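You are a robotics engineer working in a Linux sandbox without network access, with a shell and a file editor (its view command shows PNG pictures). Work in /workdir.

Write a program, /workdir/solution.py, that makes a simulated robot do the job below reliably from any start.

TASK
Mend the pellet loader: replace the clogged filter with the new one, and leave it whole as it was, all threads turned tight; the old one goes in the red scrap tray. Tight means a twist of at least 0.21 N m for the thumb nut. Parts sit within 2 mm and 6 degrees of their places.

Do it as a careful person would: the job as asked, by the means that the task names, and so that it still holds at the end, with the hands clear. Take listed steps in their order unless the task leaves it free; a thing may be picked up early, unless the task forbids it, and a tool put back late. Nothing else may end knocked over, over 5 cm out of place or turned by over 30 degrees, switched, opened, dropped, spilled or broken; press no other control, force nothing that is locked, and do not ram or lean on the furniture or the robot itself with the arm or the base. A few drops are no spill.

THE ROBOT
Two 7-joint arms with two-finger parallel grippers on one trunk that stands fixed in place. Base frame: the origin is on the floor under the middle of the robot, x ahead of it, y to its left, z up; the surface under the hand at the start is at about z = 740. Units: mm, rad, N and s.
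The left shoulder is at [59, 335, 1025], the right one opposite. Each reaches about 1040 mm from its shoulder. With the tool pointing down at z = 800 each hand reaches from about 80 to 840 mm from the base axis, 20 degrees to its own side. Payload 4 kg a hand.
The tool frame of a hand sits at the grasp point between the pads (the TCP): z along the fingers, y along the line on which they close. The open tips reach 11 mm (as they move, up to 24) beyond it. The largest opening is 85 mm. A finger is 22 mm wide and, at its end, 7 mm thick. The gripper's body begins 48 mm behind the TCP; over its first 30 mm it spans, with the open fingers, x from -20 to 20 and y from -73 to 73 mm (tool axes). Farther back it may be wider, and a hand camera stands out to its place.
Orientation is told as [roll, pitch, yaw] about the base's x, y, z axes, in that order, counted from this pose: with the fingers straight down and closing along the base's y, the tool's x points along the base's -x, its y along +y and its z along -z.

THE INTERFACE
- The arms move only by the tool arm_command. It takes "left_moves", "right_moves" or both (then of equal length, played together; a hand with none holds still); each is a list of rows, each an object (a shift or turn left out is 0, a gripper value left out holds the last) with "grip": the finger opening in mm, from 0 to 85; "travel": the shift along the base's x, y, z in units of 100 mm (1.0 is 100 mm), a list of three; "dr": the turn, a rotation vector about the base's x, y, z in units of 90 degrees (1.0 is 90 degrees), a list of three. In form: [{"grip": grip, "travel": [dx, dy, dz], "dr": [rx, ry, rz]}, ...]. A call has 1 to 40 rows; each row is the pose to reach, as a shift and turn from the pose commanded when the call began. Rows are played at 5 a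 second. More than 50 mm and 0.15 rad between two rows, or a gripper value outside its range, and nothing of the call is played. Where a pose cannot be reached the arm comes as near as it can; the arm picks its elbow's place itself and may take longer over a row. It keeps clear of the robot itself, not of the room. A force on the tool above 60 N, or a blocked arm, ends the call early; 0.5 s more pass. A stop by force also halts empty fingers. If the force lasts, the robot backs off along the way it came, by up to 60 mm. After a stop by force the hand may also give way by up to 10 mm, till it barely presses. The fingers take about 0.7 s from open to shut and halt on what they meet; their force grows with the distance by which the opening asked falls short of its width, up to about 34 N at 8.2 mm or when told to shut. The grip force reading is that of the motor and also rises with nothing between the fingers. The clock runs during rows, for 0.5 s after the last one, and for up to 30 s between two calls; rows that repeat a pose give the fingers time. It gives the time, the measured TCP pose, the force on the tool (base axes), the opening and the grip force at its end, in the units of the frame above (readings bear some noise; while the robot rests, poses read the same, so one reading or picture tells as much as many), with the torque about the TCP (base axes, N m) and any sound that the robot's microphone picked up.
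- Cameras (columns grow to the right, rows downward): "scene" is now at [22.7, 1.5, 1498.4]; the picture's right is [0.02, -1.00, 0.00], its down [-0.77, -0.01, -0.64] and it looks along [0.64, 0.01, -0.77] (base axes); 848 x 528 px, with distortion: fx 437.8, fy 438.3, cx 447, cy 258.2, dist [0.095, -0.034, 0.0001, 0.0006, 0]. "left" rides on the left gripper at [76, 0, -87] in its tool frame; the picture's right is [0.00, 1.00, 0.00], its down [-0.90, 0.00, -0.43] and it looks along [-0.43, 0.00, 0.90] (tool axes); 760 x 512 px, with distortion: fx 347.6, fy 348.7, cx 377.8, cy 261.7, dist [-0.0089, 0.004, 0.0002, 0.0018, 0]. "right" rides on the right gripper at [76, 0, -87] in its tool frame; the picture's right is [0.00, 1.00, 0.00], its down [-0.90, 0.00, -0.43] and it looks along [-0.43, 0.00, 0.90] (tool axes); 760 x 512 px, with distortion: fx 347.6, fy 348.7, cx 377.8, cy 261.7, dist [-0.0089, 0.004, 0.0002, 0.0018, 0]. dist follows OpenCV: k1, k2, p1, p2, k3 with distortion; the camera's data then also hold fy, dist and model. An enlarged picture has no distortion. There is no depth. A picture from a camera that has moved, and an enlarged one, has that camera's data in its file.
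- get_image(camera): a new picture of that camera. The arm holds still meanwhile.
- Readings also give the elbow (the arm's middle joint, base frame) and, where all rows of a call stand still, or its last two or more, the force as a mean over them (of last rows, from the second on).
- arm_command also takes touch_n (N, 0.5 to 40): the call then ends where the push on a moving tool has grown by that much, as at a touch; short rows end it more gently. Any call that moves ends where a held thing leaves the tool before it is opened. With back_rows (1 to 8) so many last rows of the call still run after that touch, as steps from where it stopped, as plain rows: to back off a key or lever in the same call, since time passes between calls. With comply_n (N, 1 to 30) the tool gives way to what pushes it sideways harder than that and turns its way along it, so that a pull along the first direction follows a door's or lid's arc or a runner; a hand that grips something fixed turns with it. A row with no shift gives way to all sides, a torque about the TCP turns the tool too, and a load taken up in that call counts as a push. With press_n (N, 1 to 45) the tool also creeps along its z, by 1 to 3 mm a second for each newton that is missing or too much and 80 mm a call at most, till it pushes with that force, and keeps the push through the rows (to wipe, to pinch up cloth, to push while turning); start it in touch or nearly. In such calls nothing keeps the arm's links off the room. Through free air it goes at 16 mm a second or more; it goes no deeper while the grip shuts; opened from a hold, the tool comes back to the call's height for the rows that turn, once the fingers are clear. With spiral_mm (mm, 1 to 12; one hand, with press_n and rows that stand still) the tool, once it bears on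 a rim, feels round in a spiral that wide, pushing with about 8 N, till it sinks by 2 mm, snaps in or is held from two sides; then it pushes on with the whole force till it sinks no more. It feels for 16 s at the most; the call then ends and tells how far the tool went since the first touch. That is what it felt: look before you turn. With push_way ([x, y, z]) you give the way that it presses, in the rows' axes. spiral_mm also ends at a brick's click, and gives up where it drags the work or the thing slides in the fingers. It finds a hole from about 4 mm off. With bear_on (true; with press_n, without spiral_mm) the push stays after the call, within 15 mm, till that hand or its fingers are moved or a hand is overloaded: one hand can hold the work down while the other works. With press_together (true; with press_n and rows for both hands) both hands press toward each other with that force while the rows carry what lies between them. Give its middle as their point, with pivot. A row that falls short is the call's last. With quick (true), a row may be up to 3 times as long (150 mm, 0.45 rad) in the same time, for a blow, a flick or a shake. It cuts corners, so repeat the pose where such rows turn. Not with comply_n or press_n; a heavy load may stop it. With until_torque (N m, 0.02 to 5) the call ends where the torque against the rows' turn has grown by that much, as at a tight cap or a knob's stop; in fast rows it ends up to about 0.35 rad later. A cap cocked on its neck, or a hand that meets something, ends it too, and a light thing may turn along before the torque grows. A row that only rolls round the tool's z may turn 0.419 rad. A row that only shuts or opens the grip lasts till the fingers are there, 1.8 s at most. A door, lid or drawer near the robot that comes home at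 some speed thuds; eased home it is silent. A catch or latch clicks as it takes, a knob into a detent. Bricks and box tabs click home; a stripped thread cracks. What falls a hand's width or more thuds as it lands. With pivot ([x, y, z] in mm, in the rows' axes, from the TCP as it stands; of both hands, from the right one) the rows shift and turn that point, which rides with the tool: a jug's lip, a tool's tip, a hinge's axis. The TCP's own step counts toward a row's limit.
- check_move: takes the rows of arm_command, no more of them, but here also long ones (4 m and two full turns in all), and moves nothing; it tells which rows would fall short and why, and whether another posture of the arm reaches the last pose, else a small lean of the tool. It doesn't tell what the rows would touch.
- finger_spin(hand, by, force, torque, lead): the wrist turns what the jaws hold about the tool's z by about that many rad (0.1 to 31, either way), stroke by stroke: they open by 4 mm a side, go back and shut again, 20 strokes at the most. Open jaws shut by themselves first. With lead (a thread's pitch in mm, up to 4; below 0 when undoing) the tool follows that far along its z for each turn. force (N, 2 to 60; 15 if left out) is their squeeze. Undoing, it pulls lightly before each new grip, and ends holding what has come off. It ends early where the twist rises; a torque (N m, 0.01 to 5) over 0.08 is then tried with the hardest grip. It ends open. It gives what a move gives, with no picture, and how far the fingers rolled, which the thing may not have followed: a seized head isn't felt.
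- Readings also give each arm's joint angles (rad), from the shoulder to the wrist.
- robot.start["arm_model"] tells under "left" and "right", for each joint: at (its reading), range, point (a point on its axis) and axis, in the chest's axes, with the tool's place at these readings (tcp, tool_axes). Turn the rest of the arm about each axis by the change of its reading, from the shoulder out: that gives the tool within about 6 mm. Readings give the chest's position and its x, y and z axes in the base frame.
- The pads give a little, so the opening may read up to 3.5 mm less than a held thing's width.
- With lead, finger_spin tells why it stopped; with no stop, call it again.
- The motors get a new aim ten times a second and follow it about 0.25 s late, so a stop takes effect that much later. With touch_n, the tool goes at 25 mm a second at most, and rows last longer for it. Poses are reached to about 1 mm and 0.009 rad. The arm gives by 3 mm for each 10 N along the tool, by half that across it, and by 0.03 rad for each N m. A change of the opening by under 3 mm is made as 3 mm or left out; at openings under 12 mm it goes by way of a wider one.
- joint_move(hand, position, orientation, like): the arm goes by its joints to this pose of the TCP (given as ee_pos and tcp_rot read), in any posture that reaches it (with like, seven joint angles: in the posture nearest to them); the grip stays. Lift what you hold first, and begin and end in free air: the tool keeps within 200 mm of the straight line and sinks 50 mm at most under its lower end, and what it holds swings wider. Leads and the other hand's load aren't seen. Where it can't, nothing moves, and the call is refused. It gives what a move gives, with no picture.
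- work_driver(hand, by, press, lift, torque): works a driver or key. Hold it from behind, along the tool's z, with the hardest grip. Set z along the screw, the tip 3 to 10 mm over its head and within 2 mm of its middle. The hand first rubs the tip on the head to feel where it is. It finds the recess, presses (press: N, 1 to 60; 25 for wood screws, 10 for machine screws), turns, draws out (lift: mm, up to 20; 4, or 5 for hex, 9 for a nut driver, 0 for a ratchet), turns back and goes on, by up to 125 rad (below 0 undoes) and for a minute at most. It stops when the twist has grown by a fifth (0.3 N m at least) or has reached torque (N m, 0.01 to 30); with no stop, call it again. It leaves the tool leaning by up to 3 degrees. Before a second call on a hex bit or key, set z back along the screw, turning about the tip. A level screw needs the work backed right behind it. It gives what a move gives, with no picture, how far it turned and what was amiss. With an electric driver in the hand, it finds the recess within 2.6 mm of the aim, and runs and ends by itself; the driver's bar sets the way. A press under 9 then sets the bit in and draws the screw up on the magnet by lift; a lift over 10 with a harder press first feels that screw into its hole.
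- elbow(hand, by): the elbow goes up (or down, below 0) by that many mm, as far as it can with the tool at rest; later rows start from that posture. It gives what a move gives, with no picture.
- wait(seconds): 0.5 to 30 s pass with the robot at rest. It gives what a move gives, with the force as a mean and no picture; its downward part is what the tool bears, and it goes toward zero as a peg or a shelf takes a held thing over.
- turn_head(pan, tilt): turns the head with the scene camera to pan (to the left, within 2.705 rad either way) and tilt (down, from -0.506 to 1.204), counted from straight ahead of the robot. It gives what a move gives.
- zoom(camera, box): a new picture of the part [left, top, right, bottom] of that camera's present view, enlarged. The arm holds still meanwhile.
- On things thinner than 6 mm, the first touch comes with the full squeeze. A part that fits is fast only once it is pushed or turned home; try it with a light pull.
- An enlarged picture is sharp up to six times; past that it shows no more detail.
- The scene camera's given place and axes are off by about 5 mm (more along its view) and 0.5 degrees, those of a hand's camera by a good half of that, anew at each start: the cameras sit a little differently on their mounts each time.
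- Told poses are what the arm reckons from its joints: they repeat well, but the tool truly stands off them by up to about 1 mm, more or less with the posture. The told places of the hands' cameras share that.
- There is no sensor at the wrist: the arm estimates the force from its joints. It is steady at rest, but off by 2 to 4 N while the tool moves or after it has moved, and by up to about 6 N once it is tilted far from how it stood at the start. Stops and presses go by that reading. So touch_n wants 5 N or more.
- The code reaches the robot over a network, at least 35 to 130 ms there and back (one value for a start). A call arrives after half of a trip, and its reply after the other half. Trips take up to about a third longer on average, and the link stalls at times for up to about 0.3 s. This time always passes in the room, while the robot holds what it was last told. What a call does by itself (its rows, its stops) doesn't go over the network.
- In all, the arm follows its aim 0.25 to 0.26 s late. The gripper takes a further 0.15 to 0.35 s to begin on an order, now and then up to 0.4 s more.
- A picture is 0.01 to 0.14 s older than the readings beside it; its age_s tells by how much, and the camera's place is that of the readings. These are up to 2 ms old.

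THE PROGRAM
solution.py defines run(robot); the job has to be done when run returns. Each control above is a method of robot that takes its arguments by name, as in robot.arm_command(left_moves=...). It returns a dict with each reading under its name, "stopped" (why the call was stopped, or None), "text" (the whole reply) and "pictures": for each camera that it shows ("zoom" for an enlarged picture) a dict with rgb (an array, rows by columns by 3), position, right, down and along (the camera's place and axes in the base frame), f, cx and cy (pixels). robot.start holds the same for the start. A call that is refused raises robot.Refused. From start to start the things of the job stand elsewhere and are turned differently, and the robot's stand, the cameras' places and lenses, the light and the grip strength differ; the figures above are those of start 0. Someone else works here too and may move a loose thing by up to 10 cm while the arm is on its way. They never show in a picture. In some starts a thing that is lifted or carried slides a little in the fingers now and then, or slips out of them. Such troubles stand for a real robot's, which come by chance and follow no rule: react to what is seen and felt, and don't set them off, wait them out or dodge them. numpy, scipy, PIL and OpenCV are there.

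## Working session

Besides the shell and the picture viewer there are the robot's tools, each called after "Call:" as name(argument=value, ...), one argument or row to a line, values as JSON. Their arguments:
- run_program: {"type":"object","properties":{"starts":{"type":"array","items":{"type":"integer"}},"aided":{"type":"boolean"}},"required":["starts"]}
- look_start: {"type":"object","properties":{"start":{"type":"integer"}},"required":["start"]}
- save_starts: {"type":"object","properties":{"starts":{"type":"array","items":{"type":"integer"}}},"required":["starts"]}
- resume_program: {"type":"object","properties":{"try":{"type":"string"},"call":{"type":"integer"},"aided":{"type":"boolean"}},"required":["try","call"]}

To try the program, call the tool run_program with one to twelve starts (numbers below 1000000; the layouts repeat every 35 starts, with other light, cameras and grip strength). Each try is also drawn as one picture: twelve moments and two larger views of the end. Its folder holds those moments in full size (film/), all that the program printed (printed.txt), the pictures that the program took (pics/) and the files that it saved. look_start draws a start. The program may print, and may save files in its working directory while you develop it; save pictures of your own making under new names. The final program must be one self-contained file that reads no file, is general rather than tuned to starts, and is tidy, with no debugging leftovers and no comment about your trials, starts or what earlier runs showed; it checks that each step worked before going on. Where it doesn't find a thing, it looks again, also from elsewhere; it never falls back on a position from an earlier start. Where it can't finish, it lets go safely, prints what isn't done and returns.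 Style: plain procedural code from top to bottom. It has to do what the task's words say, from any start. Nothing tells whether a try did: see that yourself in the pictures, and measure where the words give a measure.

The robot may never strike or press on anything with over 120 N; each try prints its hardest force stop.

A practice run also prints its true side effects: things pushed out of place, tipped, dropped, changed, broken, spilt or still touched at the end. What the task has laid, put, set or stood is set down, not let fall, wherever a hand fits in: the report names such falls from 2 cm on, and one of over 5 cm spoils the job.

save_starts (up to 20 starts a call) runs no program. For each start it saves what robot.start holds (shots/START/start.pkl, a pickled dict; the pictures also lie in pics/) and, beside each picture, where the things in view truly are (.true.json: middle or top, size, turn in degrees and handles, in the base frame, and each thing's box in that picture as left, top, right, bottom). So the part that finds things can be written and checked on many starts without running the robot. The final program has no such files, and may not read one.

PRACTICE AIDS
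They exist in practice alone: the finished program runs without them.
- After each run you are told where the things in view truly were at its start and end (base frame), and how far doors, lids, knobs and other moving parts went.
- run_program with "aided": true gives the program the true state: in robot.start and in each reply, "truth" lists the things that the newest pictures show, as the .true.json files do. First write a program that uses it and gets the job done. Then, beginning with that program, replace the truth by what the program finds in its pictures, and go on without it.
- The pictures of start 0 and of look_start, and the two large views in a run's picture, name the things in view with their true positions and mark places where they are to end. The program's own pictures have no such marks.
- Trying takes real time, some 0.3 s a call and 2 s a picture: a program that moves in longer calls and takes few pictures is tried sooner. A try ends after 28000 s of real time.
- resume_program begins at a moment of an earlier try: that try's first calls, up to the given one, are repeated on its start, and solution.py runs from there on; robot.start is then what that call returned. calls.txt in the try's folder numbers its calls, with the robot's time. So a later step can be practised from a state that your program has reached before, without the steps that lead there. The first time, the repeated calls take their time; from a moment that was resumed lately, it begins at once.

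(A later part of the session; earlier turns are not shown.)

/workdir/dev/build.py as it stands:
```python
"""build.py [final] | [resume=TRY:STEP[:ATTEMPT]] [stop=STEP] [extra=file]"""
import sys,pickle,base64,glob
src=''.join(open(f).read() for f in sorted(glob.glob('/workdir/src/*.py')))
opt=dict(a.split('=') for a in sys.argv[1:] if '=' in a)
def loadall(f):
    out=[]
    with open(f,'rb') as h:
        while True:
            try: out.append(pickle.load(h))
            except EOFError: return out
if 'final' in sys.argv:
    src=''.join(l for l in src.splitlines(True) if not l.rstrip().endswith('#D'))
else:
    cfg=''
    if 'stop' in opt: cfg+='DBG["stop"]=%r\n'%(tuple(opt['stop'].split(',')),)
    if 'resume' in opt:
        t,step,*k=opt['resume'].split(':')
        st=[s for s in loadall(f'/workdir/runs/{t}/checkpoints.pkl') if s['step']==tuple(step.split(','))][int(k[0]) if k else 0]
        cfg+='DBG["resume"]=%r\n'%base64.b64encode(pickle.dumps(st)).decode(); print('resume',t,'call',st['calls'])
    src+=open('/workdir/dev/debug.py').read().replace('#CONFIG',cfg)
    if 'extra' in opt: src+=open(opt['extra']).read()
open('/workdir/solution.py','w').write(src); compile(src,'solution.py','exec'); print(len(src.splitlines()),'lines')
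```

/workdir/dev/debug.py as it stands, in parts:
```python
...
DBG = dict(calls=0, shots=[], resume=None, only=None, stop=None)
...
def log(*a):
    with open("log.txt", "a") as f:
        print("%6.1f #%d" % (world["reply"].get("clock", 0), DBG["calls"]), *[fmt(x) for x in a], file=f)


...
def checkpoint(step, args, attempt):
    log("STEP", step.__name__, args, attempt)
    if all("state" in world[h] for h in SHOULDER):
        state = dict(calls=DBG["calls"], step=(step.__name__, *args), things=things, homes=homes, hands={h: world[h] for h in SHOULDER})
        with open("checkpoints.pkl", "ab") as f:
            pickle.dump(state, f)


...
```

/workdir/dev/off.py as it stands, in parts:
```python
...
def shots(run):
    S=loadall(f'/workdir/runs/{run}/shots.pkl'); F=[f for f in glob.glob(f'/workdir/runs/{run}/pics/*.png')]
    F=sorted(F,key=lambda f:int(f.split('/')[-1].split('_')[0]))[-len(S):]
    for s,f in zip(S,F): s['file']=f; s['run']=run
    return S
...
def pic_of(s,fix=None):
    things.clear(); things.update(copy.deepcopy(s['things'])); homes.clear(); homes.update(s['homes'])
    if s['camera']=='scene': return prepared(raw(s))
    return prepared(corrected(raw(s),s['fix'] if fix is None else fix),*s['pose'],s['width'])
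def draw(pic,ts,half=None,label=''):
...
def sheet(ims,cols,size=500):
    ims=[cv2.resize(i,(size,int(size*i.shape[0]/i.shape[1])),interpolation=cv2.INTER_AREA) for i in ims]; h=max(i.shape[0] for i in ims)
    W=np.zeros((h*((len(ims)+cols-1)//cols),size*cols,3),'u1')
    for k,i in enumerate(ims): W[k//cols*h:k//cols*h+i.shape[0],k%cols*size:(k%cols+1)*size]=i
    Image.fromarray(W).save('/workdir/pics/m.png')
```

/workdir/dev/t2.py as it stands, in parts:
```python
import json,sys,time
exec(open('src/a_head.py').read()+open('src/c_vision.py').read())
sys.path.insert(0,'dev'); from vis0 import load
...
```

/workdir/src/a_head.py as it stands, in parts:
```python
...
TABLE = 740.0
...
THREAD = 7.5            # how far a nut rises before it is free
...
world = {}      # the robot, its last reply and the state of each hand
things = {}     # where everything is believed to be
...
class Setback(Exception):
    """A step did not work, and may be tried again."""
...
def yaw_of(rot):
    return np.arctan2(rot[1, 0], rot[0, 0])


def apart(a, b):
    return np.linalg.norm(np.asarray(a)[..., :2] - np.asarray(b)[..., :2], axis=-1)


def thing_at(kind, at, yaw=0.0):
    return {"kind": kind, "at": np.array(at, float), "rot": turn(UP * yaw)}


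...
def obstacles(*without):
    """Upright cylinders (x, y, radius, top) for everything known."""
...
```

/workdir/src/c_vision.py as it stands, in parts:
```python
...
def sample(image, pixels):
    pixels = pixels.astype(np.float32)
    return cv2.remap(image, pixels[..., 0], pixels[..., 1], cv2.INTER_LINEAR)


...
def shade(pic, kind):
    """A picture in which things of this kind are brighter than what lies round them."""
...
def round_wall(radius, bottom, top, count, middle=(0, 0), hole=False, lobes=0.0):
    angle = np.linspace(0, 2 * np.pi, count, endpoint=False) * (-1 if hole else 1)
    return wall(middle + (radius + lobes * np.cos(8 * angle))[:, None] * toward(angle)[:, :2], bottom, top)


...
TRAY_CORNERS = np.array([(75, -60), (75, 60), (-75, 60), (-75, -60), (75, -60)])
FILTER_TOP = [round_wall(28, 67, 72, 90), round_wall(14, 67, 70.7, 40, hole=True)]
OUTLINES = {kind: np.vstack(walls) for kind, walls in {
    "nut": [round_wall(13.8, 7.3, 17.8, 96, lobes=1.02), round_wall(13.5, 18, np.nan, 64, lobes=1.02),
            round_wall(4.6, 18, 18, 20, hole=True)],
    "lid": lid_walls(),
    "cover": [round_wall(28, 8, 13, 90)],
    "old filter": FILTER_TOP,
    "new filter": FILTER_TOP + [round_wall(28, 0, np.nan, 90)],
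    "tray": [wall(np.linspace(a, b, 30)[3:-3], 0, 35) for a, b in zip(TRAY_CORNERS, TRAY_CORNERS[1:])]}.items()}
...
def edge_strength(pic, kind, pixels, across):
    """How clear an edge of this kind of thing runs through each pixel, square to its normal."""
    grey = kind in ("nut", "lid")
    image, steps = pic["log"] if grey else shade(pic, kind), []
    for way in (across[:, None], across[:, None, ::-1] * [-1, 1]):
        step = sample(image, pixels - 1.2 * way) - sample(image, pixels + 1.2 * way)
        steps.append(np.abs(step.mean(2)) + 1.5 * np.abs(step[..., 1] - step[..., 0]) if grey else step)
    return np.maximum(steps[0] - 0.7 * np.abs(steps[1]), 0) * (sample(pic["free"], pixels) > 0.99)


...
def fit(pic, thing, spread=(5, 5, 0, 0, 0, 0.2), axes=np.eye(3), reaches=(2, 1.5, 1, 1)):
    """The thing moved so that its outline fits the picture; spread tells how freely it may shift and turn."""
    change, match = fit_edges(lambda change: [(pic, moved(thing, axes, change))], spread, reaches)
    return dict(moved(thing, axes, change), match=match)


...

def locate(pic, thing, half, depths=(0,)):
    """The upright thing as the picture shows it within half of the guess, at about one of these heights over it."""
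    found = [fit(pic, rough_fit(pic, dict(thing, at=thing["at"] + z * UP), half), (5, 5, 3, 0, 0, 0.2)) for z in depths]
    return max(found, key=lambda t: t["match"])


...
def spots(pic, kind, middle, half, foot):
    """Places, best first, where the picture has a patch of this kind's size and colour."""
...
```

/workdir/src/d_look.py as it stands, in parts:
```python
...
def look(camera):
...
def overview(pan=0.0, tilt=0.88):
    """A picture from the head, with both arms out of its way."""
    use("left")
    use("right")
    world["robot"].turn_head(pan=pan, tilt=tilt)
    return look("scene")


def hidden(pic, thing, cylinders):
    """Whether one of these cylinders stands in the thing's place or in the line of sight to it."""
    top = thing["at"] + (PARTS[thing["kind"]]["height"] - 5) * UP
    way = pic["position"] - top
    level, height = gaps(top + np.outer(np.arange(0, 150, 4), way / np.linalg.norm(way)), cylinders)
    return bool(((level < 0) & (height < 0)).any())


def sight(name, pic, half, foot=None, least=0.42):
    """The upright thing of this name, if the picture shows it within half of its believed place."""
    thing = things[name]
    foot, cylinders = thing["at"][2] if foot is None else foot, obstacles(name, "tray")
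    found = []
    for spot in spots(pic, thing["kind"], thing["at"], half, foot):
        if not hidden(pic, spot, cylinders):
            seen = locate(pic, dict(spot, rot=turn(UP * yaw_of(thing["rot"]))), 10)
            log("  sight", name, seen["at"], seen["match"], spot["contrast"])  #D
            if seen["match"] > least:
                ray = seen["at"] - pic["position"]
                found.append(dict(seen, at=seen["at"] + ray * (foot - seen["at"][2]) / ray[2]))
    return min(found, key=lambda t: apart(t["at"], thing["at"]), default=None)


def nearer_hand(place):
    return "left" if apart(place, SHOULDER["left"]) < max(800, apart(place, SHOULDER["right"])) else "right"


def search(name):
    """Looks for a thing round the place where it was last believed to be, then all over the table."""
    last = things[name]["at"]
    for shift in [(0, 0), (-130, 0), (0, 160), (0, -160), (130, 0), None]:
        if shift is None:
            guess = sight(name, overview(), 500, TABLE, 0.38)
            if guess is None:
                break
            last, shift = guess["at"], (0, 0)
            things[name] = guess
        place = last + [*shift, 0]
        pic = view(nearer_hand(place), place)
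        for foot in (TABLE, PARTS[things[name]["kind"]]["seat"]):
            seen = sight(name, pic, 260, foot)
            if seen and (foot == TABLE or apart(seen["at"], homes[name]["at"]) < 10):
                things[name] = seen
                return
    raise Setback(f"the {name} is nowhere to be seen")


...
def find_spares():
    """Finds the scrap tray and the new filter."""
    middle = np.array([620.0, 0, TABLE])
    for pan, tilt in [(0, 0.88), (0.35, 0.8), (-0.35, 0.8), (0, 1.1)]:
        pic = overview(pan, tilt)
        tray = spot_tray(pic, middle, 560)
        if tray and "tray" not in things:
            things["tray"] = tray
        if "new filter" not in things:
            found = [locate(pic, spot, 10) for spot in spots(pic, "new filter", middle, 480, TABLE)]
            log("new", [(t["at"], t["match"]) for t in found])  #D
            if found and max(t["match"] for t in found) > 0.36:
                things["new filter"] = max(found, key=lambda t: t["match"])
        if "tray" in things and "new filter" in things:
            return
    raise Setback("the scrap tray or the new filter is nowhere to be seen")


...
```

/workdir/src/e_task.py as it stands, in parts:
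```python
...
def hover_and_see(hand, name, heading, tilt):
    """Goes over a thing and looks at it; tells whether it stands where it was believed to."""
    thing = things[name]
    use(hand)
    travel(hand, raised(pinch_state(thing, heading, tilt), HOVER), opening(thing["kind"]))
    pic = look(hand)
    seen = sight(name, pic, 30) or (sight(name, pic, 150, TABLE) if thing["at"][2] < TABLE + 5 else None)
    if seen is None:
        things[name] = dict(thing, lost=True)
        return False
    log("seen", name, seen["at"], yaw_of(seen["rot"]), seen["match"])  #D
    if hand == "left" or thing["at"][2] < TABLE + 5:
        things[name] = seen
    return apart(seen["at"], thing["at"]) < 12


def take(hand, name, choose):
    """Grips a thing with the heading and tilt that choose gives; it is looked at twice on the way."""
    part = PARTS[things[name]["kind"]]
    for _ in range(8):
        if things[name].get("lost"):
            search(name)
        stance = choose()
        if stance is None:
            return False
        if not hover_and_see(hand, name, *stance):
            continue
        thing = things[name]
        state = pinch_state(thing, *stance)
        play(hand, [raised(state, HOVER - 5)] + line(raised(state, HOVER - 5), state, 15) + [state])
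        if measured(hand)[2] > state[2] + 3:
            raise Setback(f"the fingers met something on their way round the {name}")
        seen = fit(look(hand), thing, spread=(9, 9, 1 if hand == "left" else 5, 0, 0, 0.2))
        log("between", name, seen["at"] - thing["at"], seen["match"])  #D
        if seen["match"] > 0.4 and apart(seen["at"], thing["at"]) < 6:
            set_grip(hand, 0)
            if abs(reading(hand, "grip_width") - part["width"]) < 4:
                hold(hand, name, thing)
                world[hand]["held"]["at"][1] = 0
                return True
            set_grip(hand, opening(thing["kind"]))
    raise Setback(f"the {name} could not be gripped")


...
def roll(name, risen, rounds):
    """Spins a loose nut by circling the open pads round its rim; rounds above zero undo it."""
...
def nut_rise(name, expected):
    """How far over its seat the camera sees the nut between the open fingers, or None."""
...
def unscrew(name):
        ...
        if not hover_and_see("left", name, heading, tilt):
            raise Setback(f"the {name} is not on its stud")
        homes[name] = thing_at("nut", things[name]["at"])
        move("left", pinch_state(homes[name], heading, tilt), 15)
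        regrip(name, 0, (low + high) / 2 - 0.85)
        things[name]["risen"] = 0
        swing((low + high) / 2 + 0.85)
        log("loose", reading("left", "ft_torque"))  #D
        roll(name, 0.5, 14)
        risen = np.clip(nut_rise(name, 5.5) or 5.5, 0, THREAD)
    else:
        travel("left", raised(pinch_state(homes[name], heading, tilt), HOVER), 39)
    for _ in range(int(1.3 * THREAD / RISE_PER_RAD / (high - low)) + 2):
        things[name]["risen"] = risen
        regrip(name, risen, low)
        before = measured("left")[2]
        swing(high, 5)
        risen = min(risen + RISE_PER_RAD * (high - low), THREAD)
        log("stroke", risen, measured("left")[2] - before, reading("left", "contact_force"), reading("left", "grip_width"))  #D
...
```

View /workdir/pics/m.png

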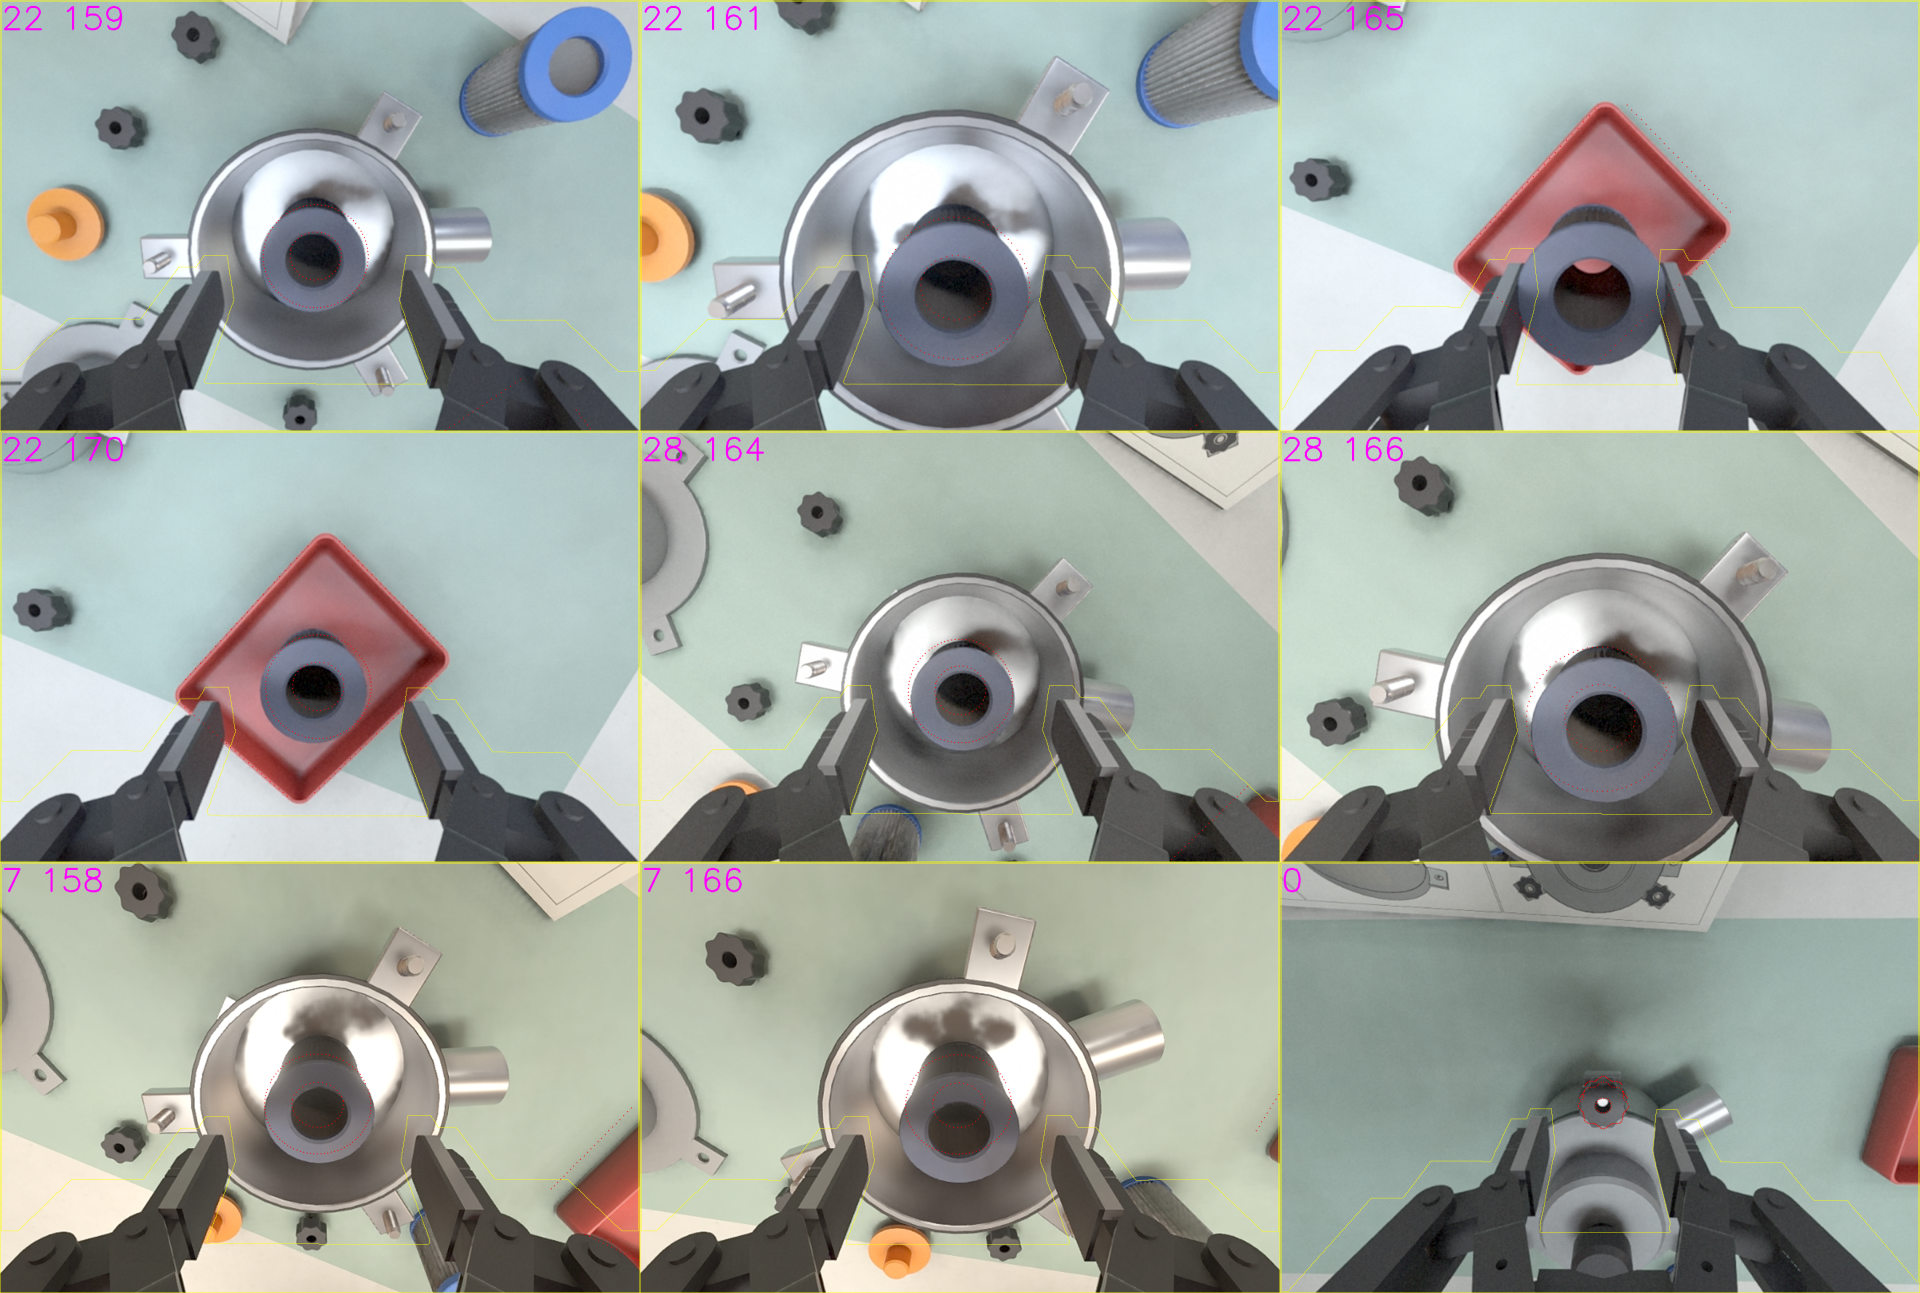

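```bash
cd /workdir && python3 - <<'E'
p='src/c_vision.py'; s=open(p).read()
s=s.replace('''    grey = kind in ("nut", "lid")
    image, steps = pic["log"] if grey else shade(pic, kind), []
    for way in (across[:, None], across[:, None, ::-1] * [-1, 1]):
        step = sample(image, pixels - 1.2 * way) - sample(image, pixels + 1.2 * way)
        steps.append(np.abs(step.mean(2)) + 1.5 * np.abs(step[..., 1] - step[..., 0]) if grey else step)
''','''    tint = {"nut": (-1.5, 1.5, 0), "lid": (-1.5, 1.5, 0), "old filter": (-0.5, -0.5, 1)}.get(kind)
    image, steps = pic["log"] if tint else shade(pic, kind), []
    for way in (across[:, None], across[:, None, ::-1] * [-1, 1]):
        step = sample(image, pixels - 1.2 * way) - sample(image, pixels + 1.2 * way)
        steps.append(np.abs(step.mean(2)) + np.abs(step @ tint) if tint else step)
''')
s=s.replace('''    "old filter": FILTER_TOP,
''','''    "old filter": [round_wall(28, 72, 72, 90), round_wall(14, 72, 72, 50, hole=True)],
''')
s=s.replace('''FILTER_TOP = [round_wall(28, 67, 72, 90), round_wall(14, 67, 70.7, 40, hole=True)]
''','')
s=s.replace('''FILTER_TOP + [round_wall(28, 0, np.nan, 90)]''','''[round_wall(28, 67, 72, 90), round_wall(14, 67, 70.7, 40, hole=True), round_wall(28, 0, np.nan, 90)]''')
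open(p,'w').write(s)
E
cat > dev/t5.py <<'E'
exec(open('/workdir/dev/off.py').read())
ims=[]
for r,n in(('22',4),('28',2),('7',2)):
    for s in [s for s in shots('017_start'+r) if s['camera']=='right'][:n]:
        p=pic_of(s); t=things['old filter'] if not s['held'] else dict(s['held'],at=s['pose'][0]+s['pose'][1]@s['held']['at'],rot=s['pose'][1]@s['held']['rot'])
        f=locate(p,t,10,(-6,0,6)); print(r,s['n'],f['at']-t['at'],f['match']); ims.append(draw(p,[f],200,f"{r} {s['n']}"))
sheet(ims,4,480)
E
python3 dev/t5.py
```

```text
22 159 [-0.97  1.18  4.26] 0.5357142857142857
22 161 [-0.83  0.66  3.88] 0.6071428571428571
22 165 [-1.25  2.01  3.13] 0.6636363636363637
22 170 [-2.18  1.83  2.43] 0.6642857142857143
28 164 [-2.01 -3.26  1.82] 0.5571428571428572
28 166 [-1.56 -3.87  0.72] 0.6857142857142857
7 158 [ 1.24 -0.35  9.78] 0.5928571428571429
7 166 [-9.13 -4.73 -5.35] 0.20714285714285716
```

View /workdir/pics/m.png

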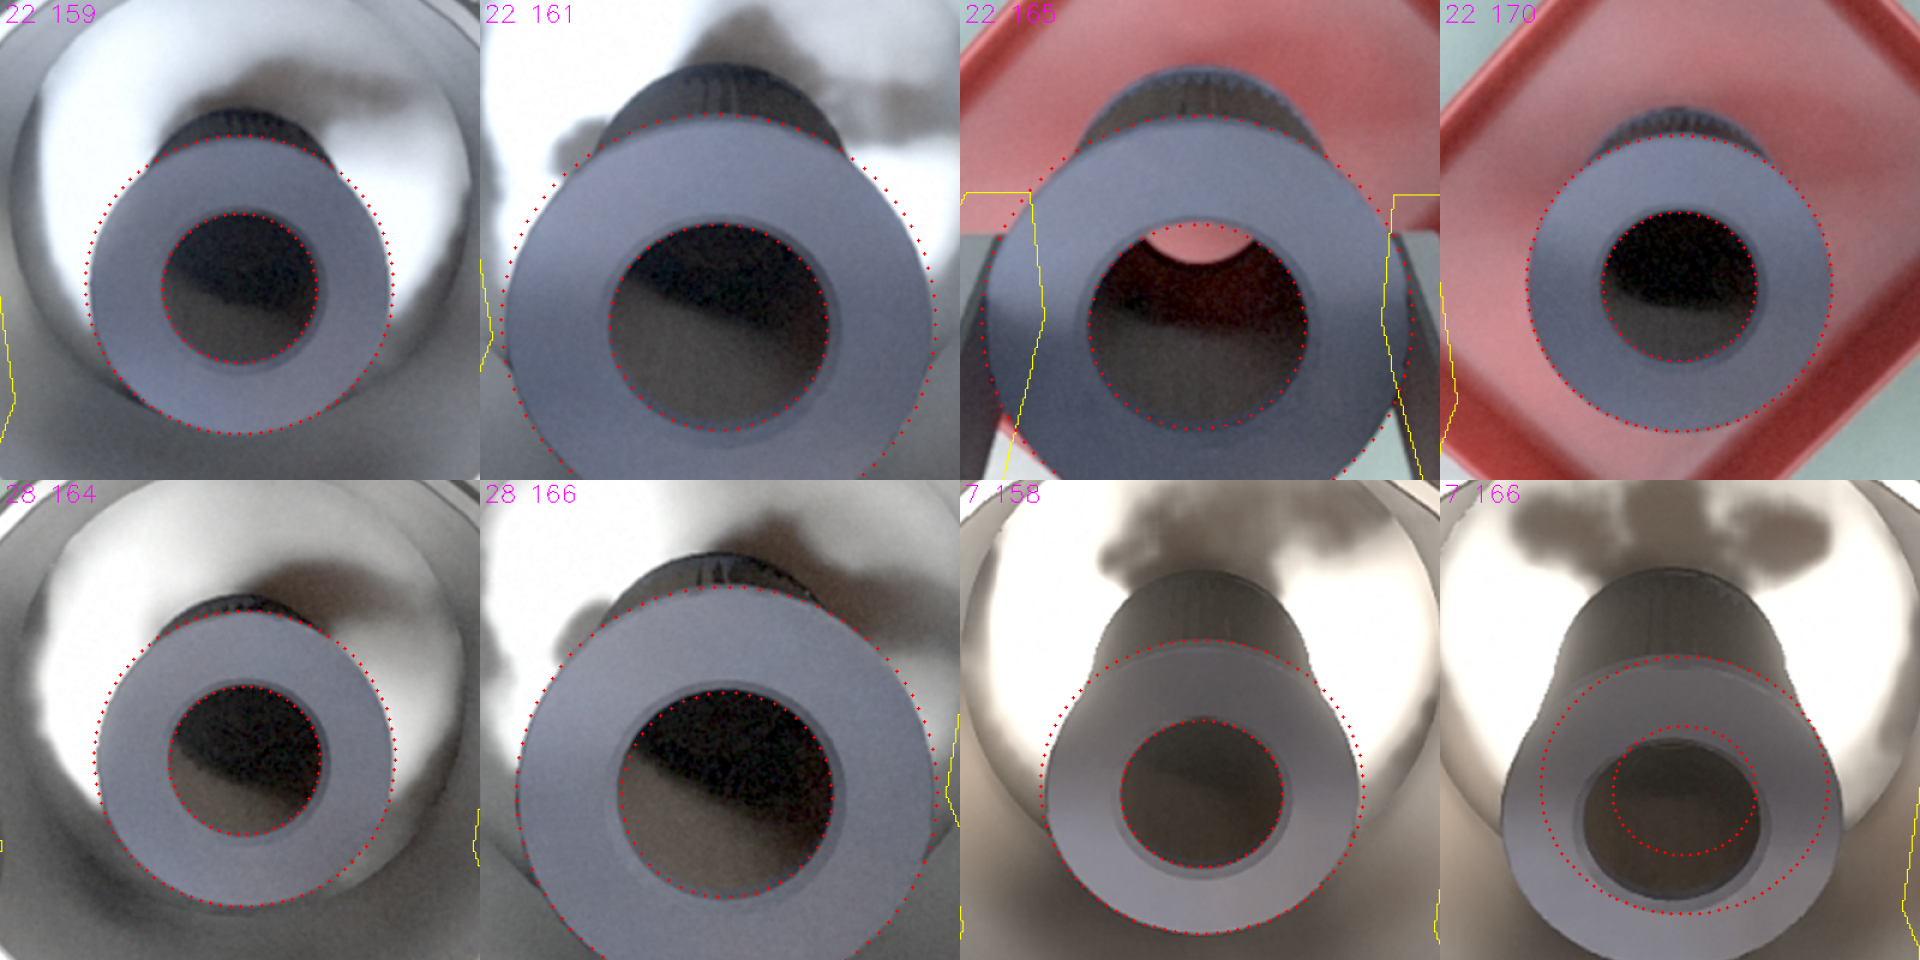

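```bash
cd /workdir && cat > dev/t5.py <<'E'
exec(open('/workdir/dev/off.py').read())
D=[]
for r,n in(('22',4),('28',2),('7',1)):
    for s in [s for s in shots('017_start'+r) if s['camera']=='right'][:n]:
        p=pic_of(s); t=things['old filter'] if not s['held'] else dict(s['held'],at=s['pose'][0]+s['pose'][1]@s['held']['at'],rot=s['pose'][1]@s['held']['rot'])
        D.append((p,locate(p,t,10,(-6,0,6))))
R=[]
for r in (14,14.5,15,15.5):
  for zf in (66,68,70,72):
    for zo in (68,70,72):
        OUTLINES['old filter']=np.vstack([round_wall(28,72,72,90),round_wall(r,zf,zo,50,hole=True)])
        R.append((np.mean([fit(p,t,(5,5,3,0,0,0))['match'] for p,t in D]),r,zf,zo))
print(np.array(sorted(R)[::-1][:6]))
E
python3 dev/t5.py
```

```text
[[ 0.63 14.5  70.   70.  ]
 [ 0.63 14.   72.   70.  ]
 [ 0.62 14.   72.   72.  ]
 [ 0.62 14.5  70.   72.  ]
 [ 0.61 14.   72.   68.  ]
 [ 0.6  14.5  72.   72.  ]]
```

```bash
cd /workdir && python3 - <<'E'
p='src/c_vision.py'; s=open(p).read()
s=s.replace('round_wall(14, 72, 72, 50, hole=True)]','round_wall(14.5, 70, 70, 50, hole=True)]')
s=s.replace('def locate(pic, thing, half, depths=(0,)):','def locate(pic, thing, half, depths=(-6, 0, 6)):')
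open(p,'w').write(s)

p='src/d_look.py'; s=open(p).read()
a=s.index('def sight('); b=s.index('def nearer_hand')
s=s[:a]+'''def sight(name, pic, half, foot=None):
    """The upright thing of this name, if the picture shows it within half of its believed place."""
    thing, cylinders = things[name], obstacles(name, "tray")
    foot = thing["at"][2] if foot is None else foot
    places = [[*thing["at"][:2], foot]] + [spot["at"] for spot in spots(pic, thing["kind"], thing["at"], half, foot)]
    for place in sorted(places, key=lambda place: apart(place, thing["at"])):
        guess = thing_at(thing["kind"], place, yaw_of(thing["rot"]))
        if not hidden(pic, guess, cylinders):
            seen = locate(pic, guess, 12)
            log("  sight", name, seen["at"], seen["match"])  #D
            if seen["match"] > 0.42:
                ray = seen["at"] - pic["position"]
                return dict(seen, at=seen["at"] + ray * (foot - seen["at"][2]) / ray[2], seen_at=seen["at"])
    return None


'''+s[b:]
s=s.replace('sight(name, overview(), 500, TABLE, 0.38)','sight(name, overview(), 500, TABLE)')
s=s.replace('[locate(pic, spot, 10) for spot in spots(pic, "new filter"','[locate(pic, spot, 10, [0]) for spot in spots(pic, "new filter"')
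open(p,'w').write(s)

p='src/e_task.py'; s=open(p).read()
s=s.replace('''    if hand == "left" or thing["at"][2] < TABLE + 5:
        things[name] = seen
''','''    if hand == "right" and thing["at"][2] > TABLE + 5:
        # The seated filter's place is known, so this tells how the right camera sits.
        world[hand]["fix"][:3] += np.array([pic["right"], pic["down"], pic["along"]]) @ (thing["at"] - seen["seen_at"])
        return True
    things[name] = seen
''')
s=s.replace('''seen = fit(look(hand), thing, spread=(9, 9, 1 if hand == "left" else 5, 0, 0, 0.2))''','''seen = locate(look(hand), thing, 6, (-3, 0, 3))''')
s=s.replace('''        roll(name, 0.5, 14)
        risen = np.clip(nut_rise(name, 5.5) or 5.5, 0, THREAD)
''','''        risen = 0.3
        for _ in range(3):
            rounds = int((THREAD - 0.4 - risen) / 0.48)
            if rounds > 0:
                roll(name, risen, rounds)
                risen = np.clip(nut_rise(name, risen + 0.4 * rounds) or risen + 0.48 * rounds, 0, THREAD)
''')
open(p,'w').write(s)
p='dev/debug.py'; s=open(p).read()
s=s.replace('''    log("STEP", step.__name__, args, attempt)
''','''    log("STEP", step.__name__, args, attempt)
    DBG["setbacks"] = DBG.get("setbacks", 0) + (attempt > 0)
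    if DBG["setbacks"] > DBG.get("most", 2) and step.__name__ not in ("empty_hands", "use"):
        raise Setback("debug abort")
''')
open(p,'w').write(s)
E
python3 dev/build.py
```

```text
1264 lines
```

Call:
run_program(
  starts=[0,22,28,7],
  aided=true,
)

```text
start 0: the program ran to its end; ended at 606 s after 382 calls; force stops 0; side effects: none; picture: runs/018_start0/film.png
truly, at the start (base frame, mm): new filter middle [484.0, 52.0, 776.0], turned 12.0 degrees; housing lid middle [673.0, 150.0, 851.0], turned -90.0 degrees; thumb nut middle [740.0, 150.0, 834.0], turned -90.0 degrees; thumb nut middle [620.0, 219.0, 834.0], turned -90.0 degrees; thumb nut middle [620.0, 81.0, 834.0], turned -90.0 degrees; red scrap tray top [700.0, -180.0, 744.0], turned -90.0 degrees
truly, at the end (base frame, mm): housing lid middle [673.0, 150.0, 851.0], turned -90.0 degrees; thumb nut middle [740.0, 150.0, 834.0], turned -124.0 degrees; thumb nut middle [620.0, 219.0, 834.0], turned -81.0 degrees; thumb nut middle [620.0, 81.0, 834.0], turned -18.0 degrees; clogged filter middle [702.0, -180.0, 780.0], turned -107.0 degrees; red scrap tray top [700.0, -180.0, 744.0], turned -90.0 degrees
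install new filter: the new filter has shifted in the fingers
fasten nut 1: the nut 1 has shifted in the fingers
The new filter is in, the loader is closed and tight, and the clogged filter is in the tray.

start 22: the program ran to its end; ended at 560 s after 348 calls; force stops 0; side effects: none; picture: runs/018_start22/film.png
truly, at the start (base frame, mm): new filter middle [817.0, 80.0, 776.0], turned -29.0 degrees; housing lid middle [673.0, 150.0, 851.0], turned -90.0 degrees; thumb nut middle [740.0, 150.0, 834.0], turned -90.0 degrees; thumb nut middle [620.0, 219.0, 834.0], turned -90.0 degrees; thumb nut middle [620.0, 81.0, 834.0], turned -90.0 degrees; red scrap tray top [552.0, -113.0, 744.0], turned -20.0 degrees; scrap tray middle [552.0, -113.0, 757.0], turned -20.0 degrees
truly, at the end (base frame, mm): housing lid middle [672.0, 150.0, 851.0], turned -90.0 degrees; thumb nut middle [740.0, 150.0, 834.0], turned -102.0 degrees; thumb nut middle [620.0, 219.0, 834.0], turned 146.0 degrees; thumb nut middle [620.0, 81.0, 834.0], turned -121.0 degrees; clogged filter middle [555.0, -113.0, 780.0], turned -96.0 degrees; red scrap tray top [552.0, -113.0, 744.0], turned -20.0 degrees
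The new filter is in, the loader is closed and tight, and the clogged filter is in the tray.

start 28: the program ran to its end; ended at 599 s after 368 calls; force stops 0; side effects: none; picture: runs/018_start28/film.png
truly, at the start (base frame, mm): new filter middle [565.0, 51.0, 776.0], turned 130.0 degrees; housing lid middle [723.0, 100.0, 851.0], turned -90.0 degrees; thumb nut middle [790.0, 100.0, 834.0], turned -90.0 degrees; thumb nut middle [670.0, 169.0, 834.0], turned -90.0 degrees; thumb nut middle [670.0, 31.0, 834.0], turned -90.0 degrees; red scrap tray top [750.0, -230.0, 744.0], turned -90.0 degrees
truly, at the end (base frame, mm): housing lid middle [722.0, 100.0, 851.0], turned -90.0 degrees; thumb nut middle [790.0, 100.0, 834.0], turned -125.0 degrees; thumb nut middle [670.0, 169.0, 834.0], turned -130.0 degrees; thumb nut middle [670.0, 31.0, 834.0], turned -148.0 degrees; clogged filter middle [752.0, -227.0, 780.0], turned -124.0 degrees; red scrap tray top [750.0, -230.0, 744.0], turned -90.0 degrees
install cover: the cover has shifted in the fingers
The new filter is in, the loader is closed and tight, and the clogged filter is in the tray.

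start 7: the program ran to its end; ended at 562 s after 340 calls; force stops 0; side effects: none; picture: runs/018_start7/film.png
truly, at the start (base frame, mm): new filter middle [576.0, -176.0, 776.0], turned -130.0 degrees; housing lid middle [673.0, 0.0, 851.0], turned -90.0 degrees; thumb nut middle [740.0, 0.0, 834.0], turned -90.0 degrees; thumb nut middle [620.0, 70.0, 834.0], turned -90.0 degrees; thumb nut middle [620.0, -69.0, 834.0], turned -90.0 degrees; red scrap tray top [700.0, -330.0, 744.0], turned -90.0 degrees
truly, at the end (base frame, mm): housing lid middle [673.0, 0.0, 851.0], turned -90.0 degrees; thumb nut middle [740.0, 0.0, 834.0], turned -106.0 degrees; thumb nut middle [620.0, 70.0, 834.0], turned 156.0 degrees; thumb nut middle [620.0, -69.0, 834.0], turned 88.0 degrees; clogged filter middle [704.0, -327.0, 780.0], turned -118.0 degrees; red scrap tray top [700.0, -330.0, 744.0], turned -90.0 degrees; scrap tray middle [700.0, -330.0, 757.0], turned -90.0 degrees
The new filter is in, the loader is closed and tight, and the clogged filter is in the tray.
```

```bash
cd /workdir; cp -r src src_018; grep -v "  sight\|  lids" runs/018_start0/log.txt | sed -n '/scrap/,$p' | grep -v "  truth" | cut -c1-250
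```

```text
 278.7 #165 STEP scrap ('old filter',) 0
 287.5 #169 seen old filter [658.38 150.16 754.  ] -0.006 0.650
 289.4 #171 between old filter [ 0.29 -0.03  0.81] 0.686
 297.5 #175 tray [ 701.21 -180.21  740.69] 1.566 0.740
 299.1 #177 tray [ 701.28 -180.33  740.87] 1.565 0.724
 301.1 #178 set down [ 702.29 -178.78  743.93]
 304.1 #182 STEP install ('new filter',) 0
 312.3 #186 seen new filter [483.03  52.77 736.98] -0.025 0.659
 314.2 #188 between new filter [ 0.41 -0.69  2.19] 0.679
 321.1 #192 hold new filter [ 2.63  0.07 -1.35] [ 0.   -0.01 -0.02] 0.306 [662.07 149.18 841.14]
 321.1 #192 STEP install ('new filter',) 1
 326.2 #194 set down [511.17  59.19 748.39]
 331.4 #200 seen new filter [511.15  59.83 740.  ] 0.270 0.624
 333.2 #202 between new filter [-0.11  0.41 -0.73] 0.661
 339.7 #206 hold new filter [-0.43  0.43 -0.36] [-0.    0.01 -0.01] 0.565 [658.92 150.83 842.34]
 342.6 #208 try new filter [0. 0. 0.] [-0.59  0.46 -5.96] [-2.1  1.1  0. ]
 343.8 #209 seated new filter [ 0.07  0.21 -0.86]
 346.9 #213 installed new filter [-0.4   0.5   1.63] [ 0.01 -0.  ] 0.646
 346.9 #213 STEP install ('cover',) 0
 349.2 #215 seen cover [490.94 170.06 740.  ] -0.017 0.789
 351.0 #217 between cover [-0.84  0.36 -1.38] 0.750
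 357.4 #221 hold cover [-0.06  0.52  0.65] [ 0.  0. -0.] 0.673 [659.68 150.8  843.65]
 359.5 #223 try cover [0. 0. 0.] [-0.48  0.34 -6.25] [-4.2  0.  -0.9]
 360.5 #224 seated cover [-0.02  0.39  0.56]
 363.5 #228 installed cover [-0.04  0.4   2.23] [-0.02 -0.01] 0.700
 363.5 #228 STEP install ('lid',) 0
 366.2 #230 seen lid [609.83 400.27 740.  ] -0.008 0.648
 368.3 #232 between lid [-0.09 -0.09 -0.2 ] 0.528
 375.9 #236 hold lid [0.18 1.07 0.26] [-0. -0. -0.] 0.545 [659.95 150.94 844.47]
 378.0 #238 try lid [0. 0. 0.] [-0.07  0.77 -6.04] [-1.6  0.6 -4.9]
 379.4 #239 seated lid [0.77 0.44 0.47]
 382.7 #243 installed lid [ 0.22  0.3  -0.26] [0. 0.] 0.671
 382.7 #243 STEP fasten ('nut 1',) 0
 385.4 #245 seen nut 1 [729.93 290.44 740.  ] -0.664 0.660
 387.7 #247 between nut 1 [-0.22  0.41 -0.53] 0.701
 394.0 #251 hold nut 1 [-0.82  0.91 -1.92] [-0.   -0.01 -0.01] 0.466 [739.1  151.31 843.1 ]
 394.0 #251 STEP fasten ('nut 1',) 1
 398.5 #253 set down [729.97 290.22 740.01]
 403.8 #259 seen nut 1 [729.95 291.4  740.  ] -0.674 0.694
 406.2 #261 between nut 1 [-0.05  0.09 -0.51] 0.708
 412.5 #265 hold nut 1 [0.91 0.77 0.98] [-0.   -0.02 -0.01] 0.658 [740.7  151.19 845.49]
 414.6 #267 try nut 1 [0. 0. 0.] [ 0.21 -0.3  -1.99] [-2.6 -0.1  5.3]
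 417.1 #269 pull nut 1 [ 0.83 -0.43  8.11] 0.100 [ 3.3 -1.7 -6. ]
 458.5 #288 rise nut 1 0 [-0.01  0.35  0.7 ] 0.693
 469.2 #299 tighten nut 1 0.112 [0.19 0.11 0.3  0.25 0.37] 0.037
 470.2 #300 STEP fasten ('nut 2',) 0
 473.2 #302 seen nut 2 [531.11 260.73 740.  ] -2.066 0.745
 475.7 #304 between nut 2 [-0.25  0.04 -0.13] 0.690
 481.9 #308 hold nut 2 [-1.67  0.34 -0.61] [-0.    0.04  0.01] 0.720 [618.84 221.27 844.29]
 484.0 #310 try nut 2 [0. 0. 0.] [ 0.11  0.38 -3.43] [-4.   0.   4.2]
 487.1 #312 pull nut 2 [ 1.52 -0.46  6.57] 0.100 [ 2.3 -2.2 -7.6]
 521.0 #326 rise nut 2 0 [ 0.21  0.1  -0.2 ] 0.701
 530.6 #335 tighten nut 2 0.002 [0.33 0.31 0.42] 0.070
 531.6 #336 STEP fasten ('nut 3',) 0
 535.2 #339 seen nut 3 [579.15  -8.06 740.  ] -2.720 0.731
 537.7 #341 between nut 3 [ 0.48 -0.02  0.06] 0.701
 544.4 #345 hold nut 3 [2.4  0.83 0.67] [-0.   -0.03  0.01] 0.817 [618.94  83.68 845.88]
 546.5 #347 try nut 3 [0. 0. 0.] [ 0.5   0.24 -1.99] [-3.4  1.5  4.7]
 550.6 #349 pull nut 3 [ 1.01 -2.39  7.41] 0.000 [ 1.1 -4.  -6.7]
 585.8 #363 rise nut 3 0 [0.31 0.09 0.18] 0.643
 598.6 #376 tighten nut 3 0.030 [0.37 0.33 0.26 0.25 0.16 0.31 0.46] 0.086
 599.5 #377 STEP empty_hands () 0
 601.3 #379 STEP use ('left',) 0
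 601.3 #379 STEP use ('right',) 0
 605.7 #382 END
```

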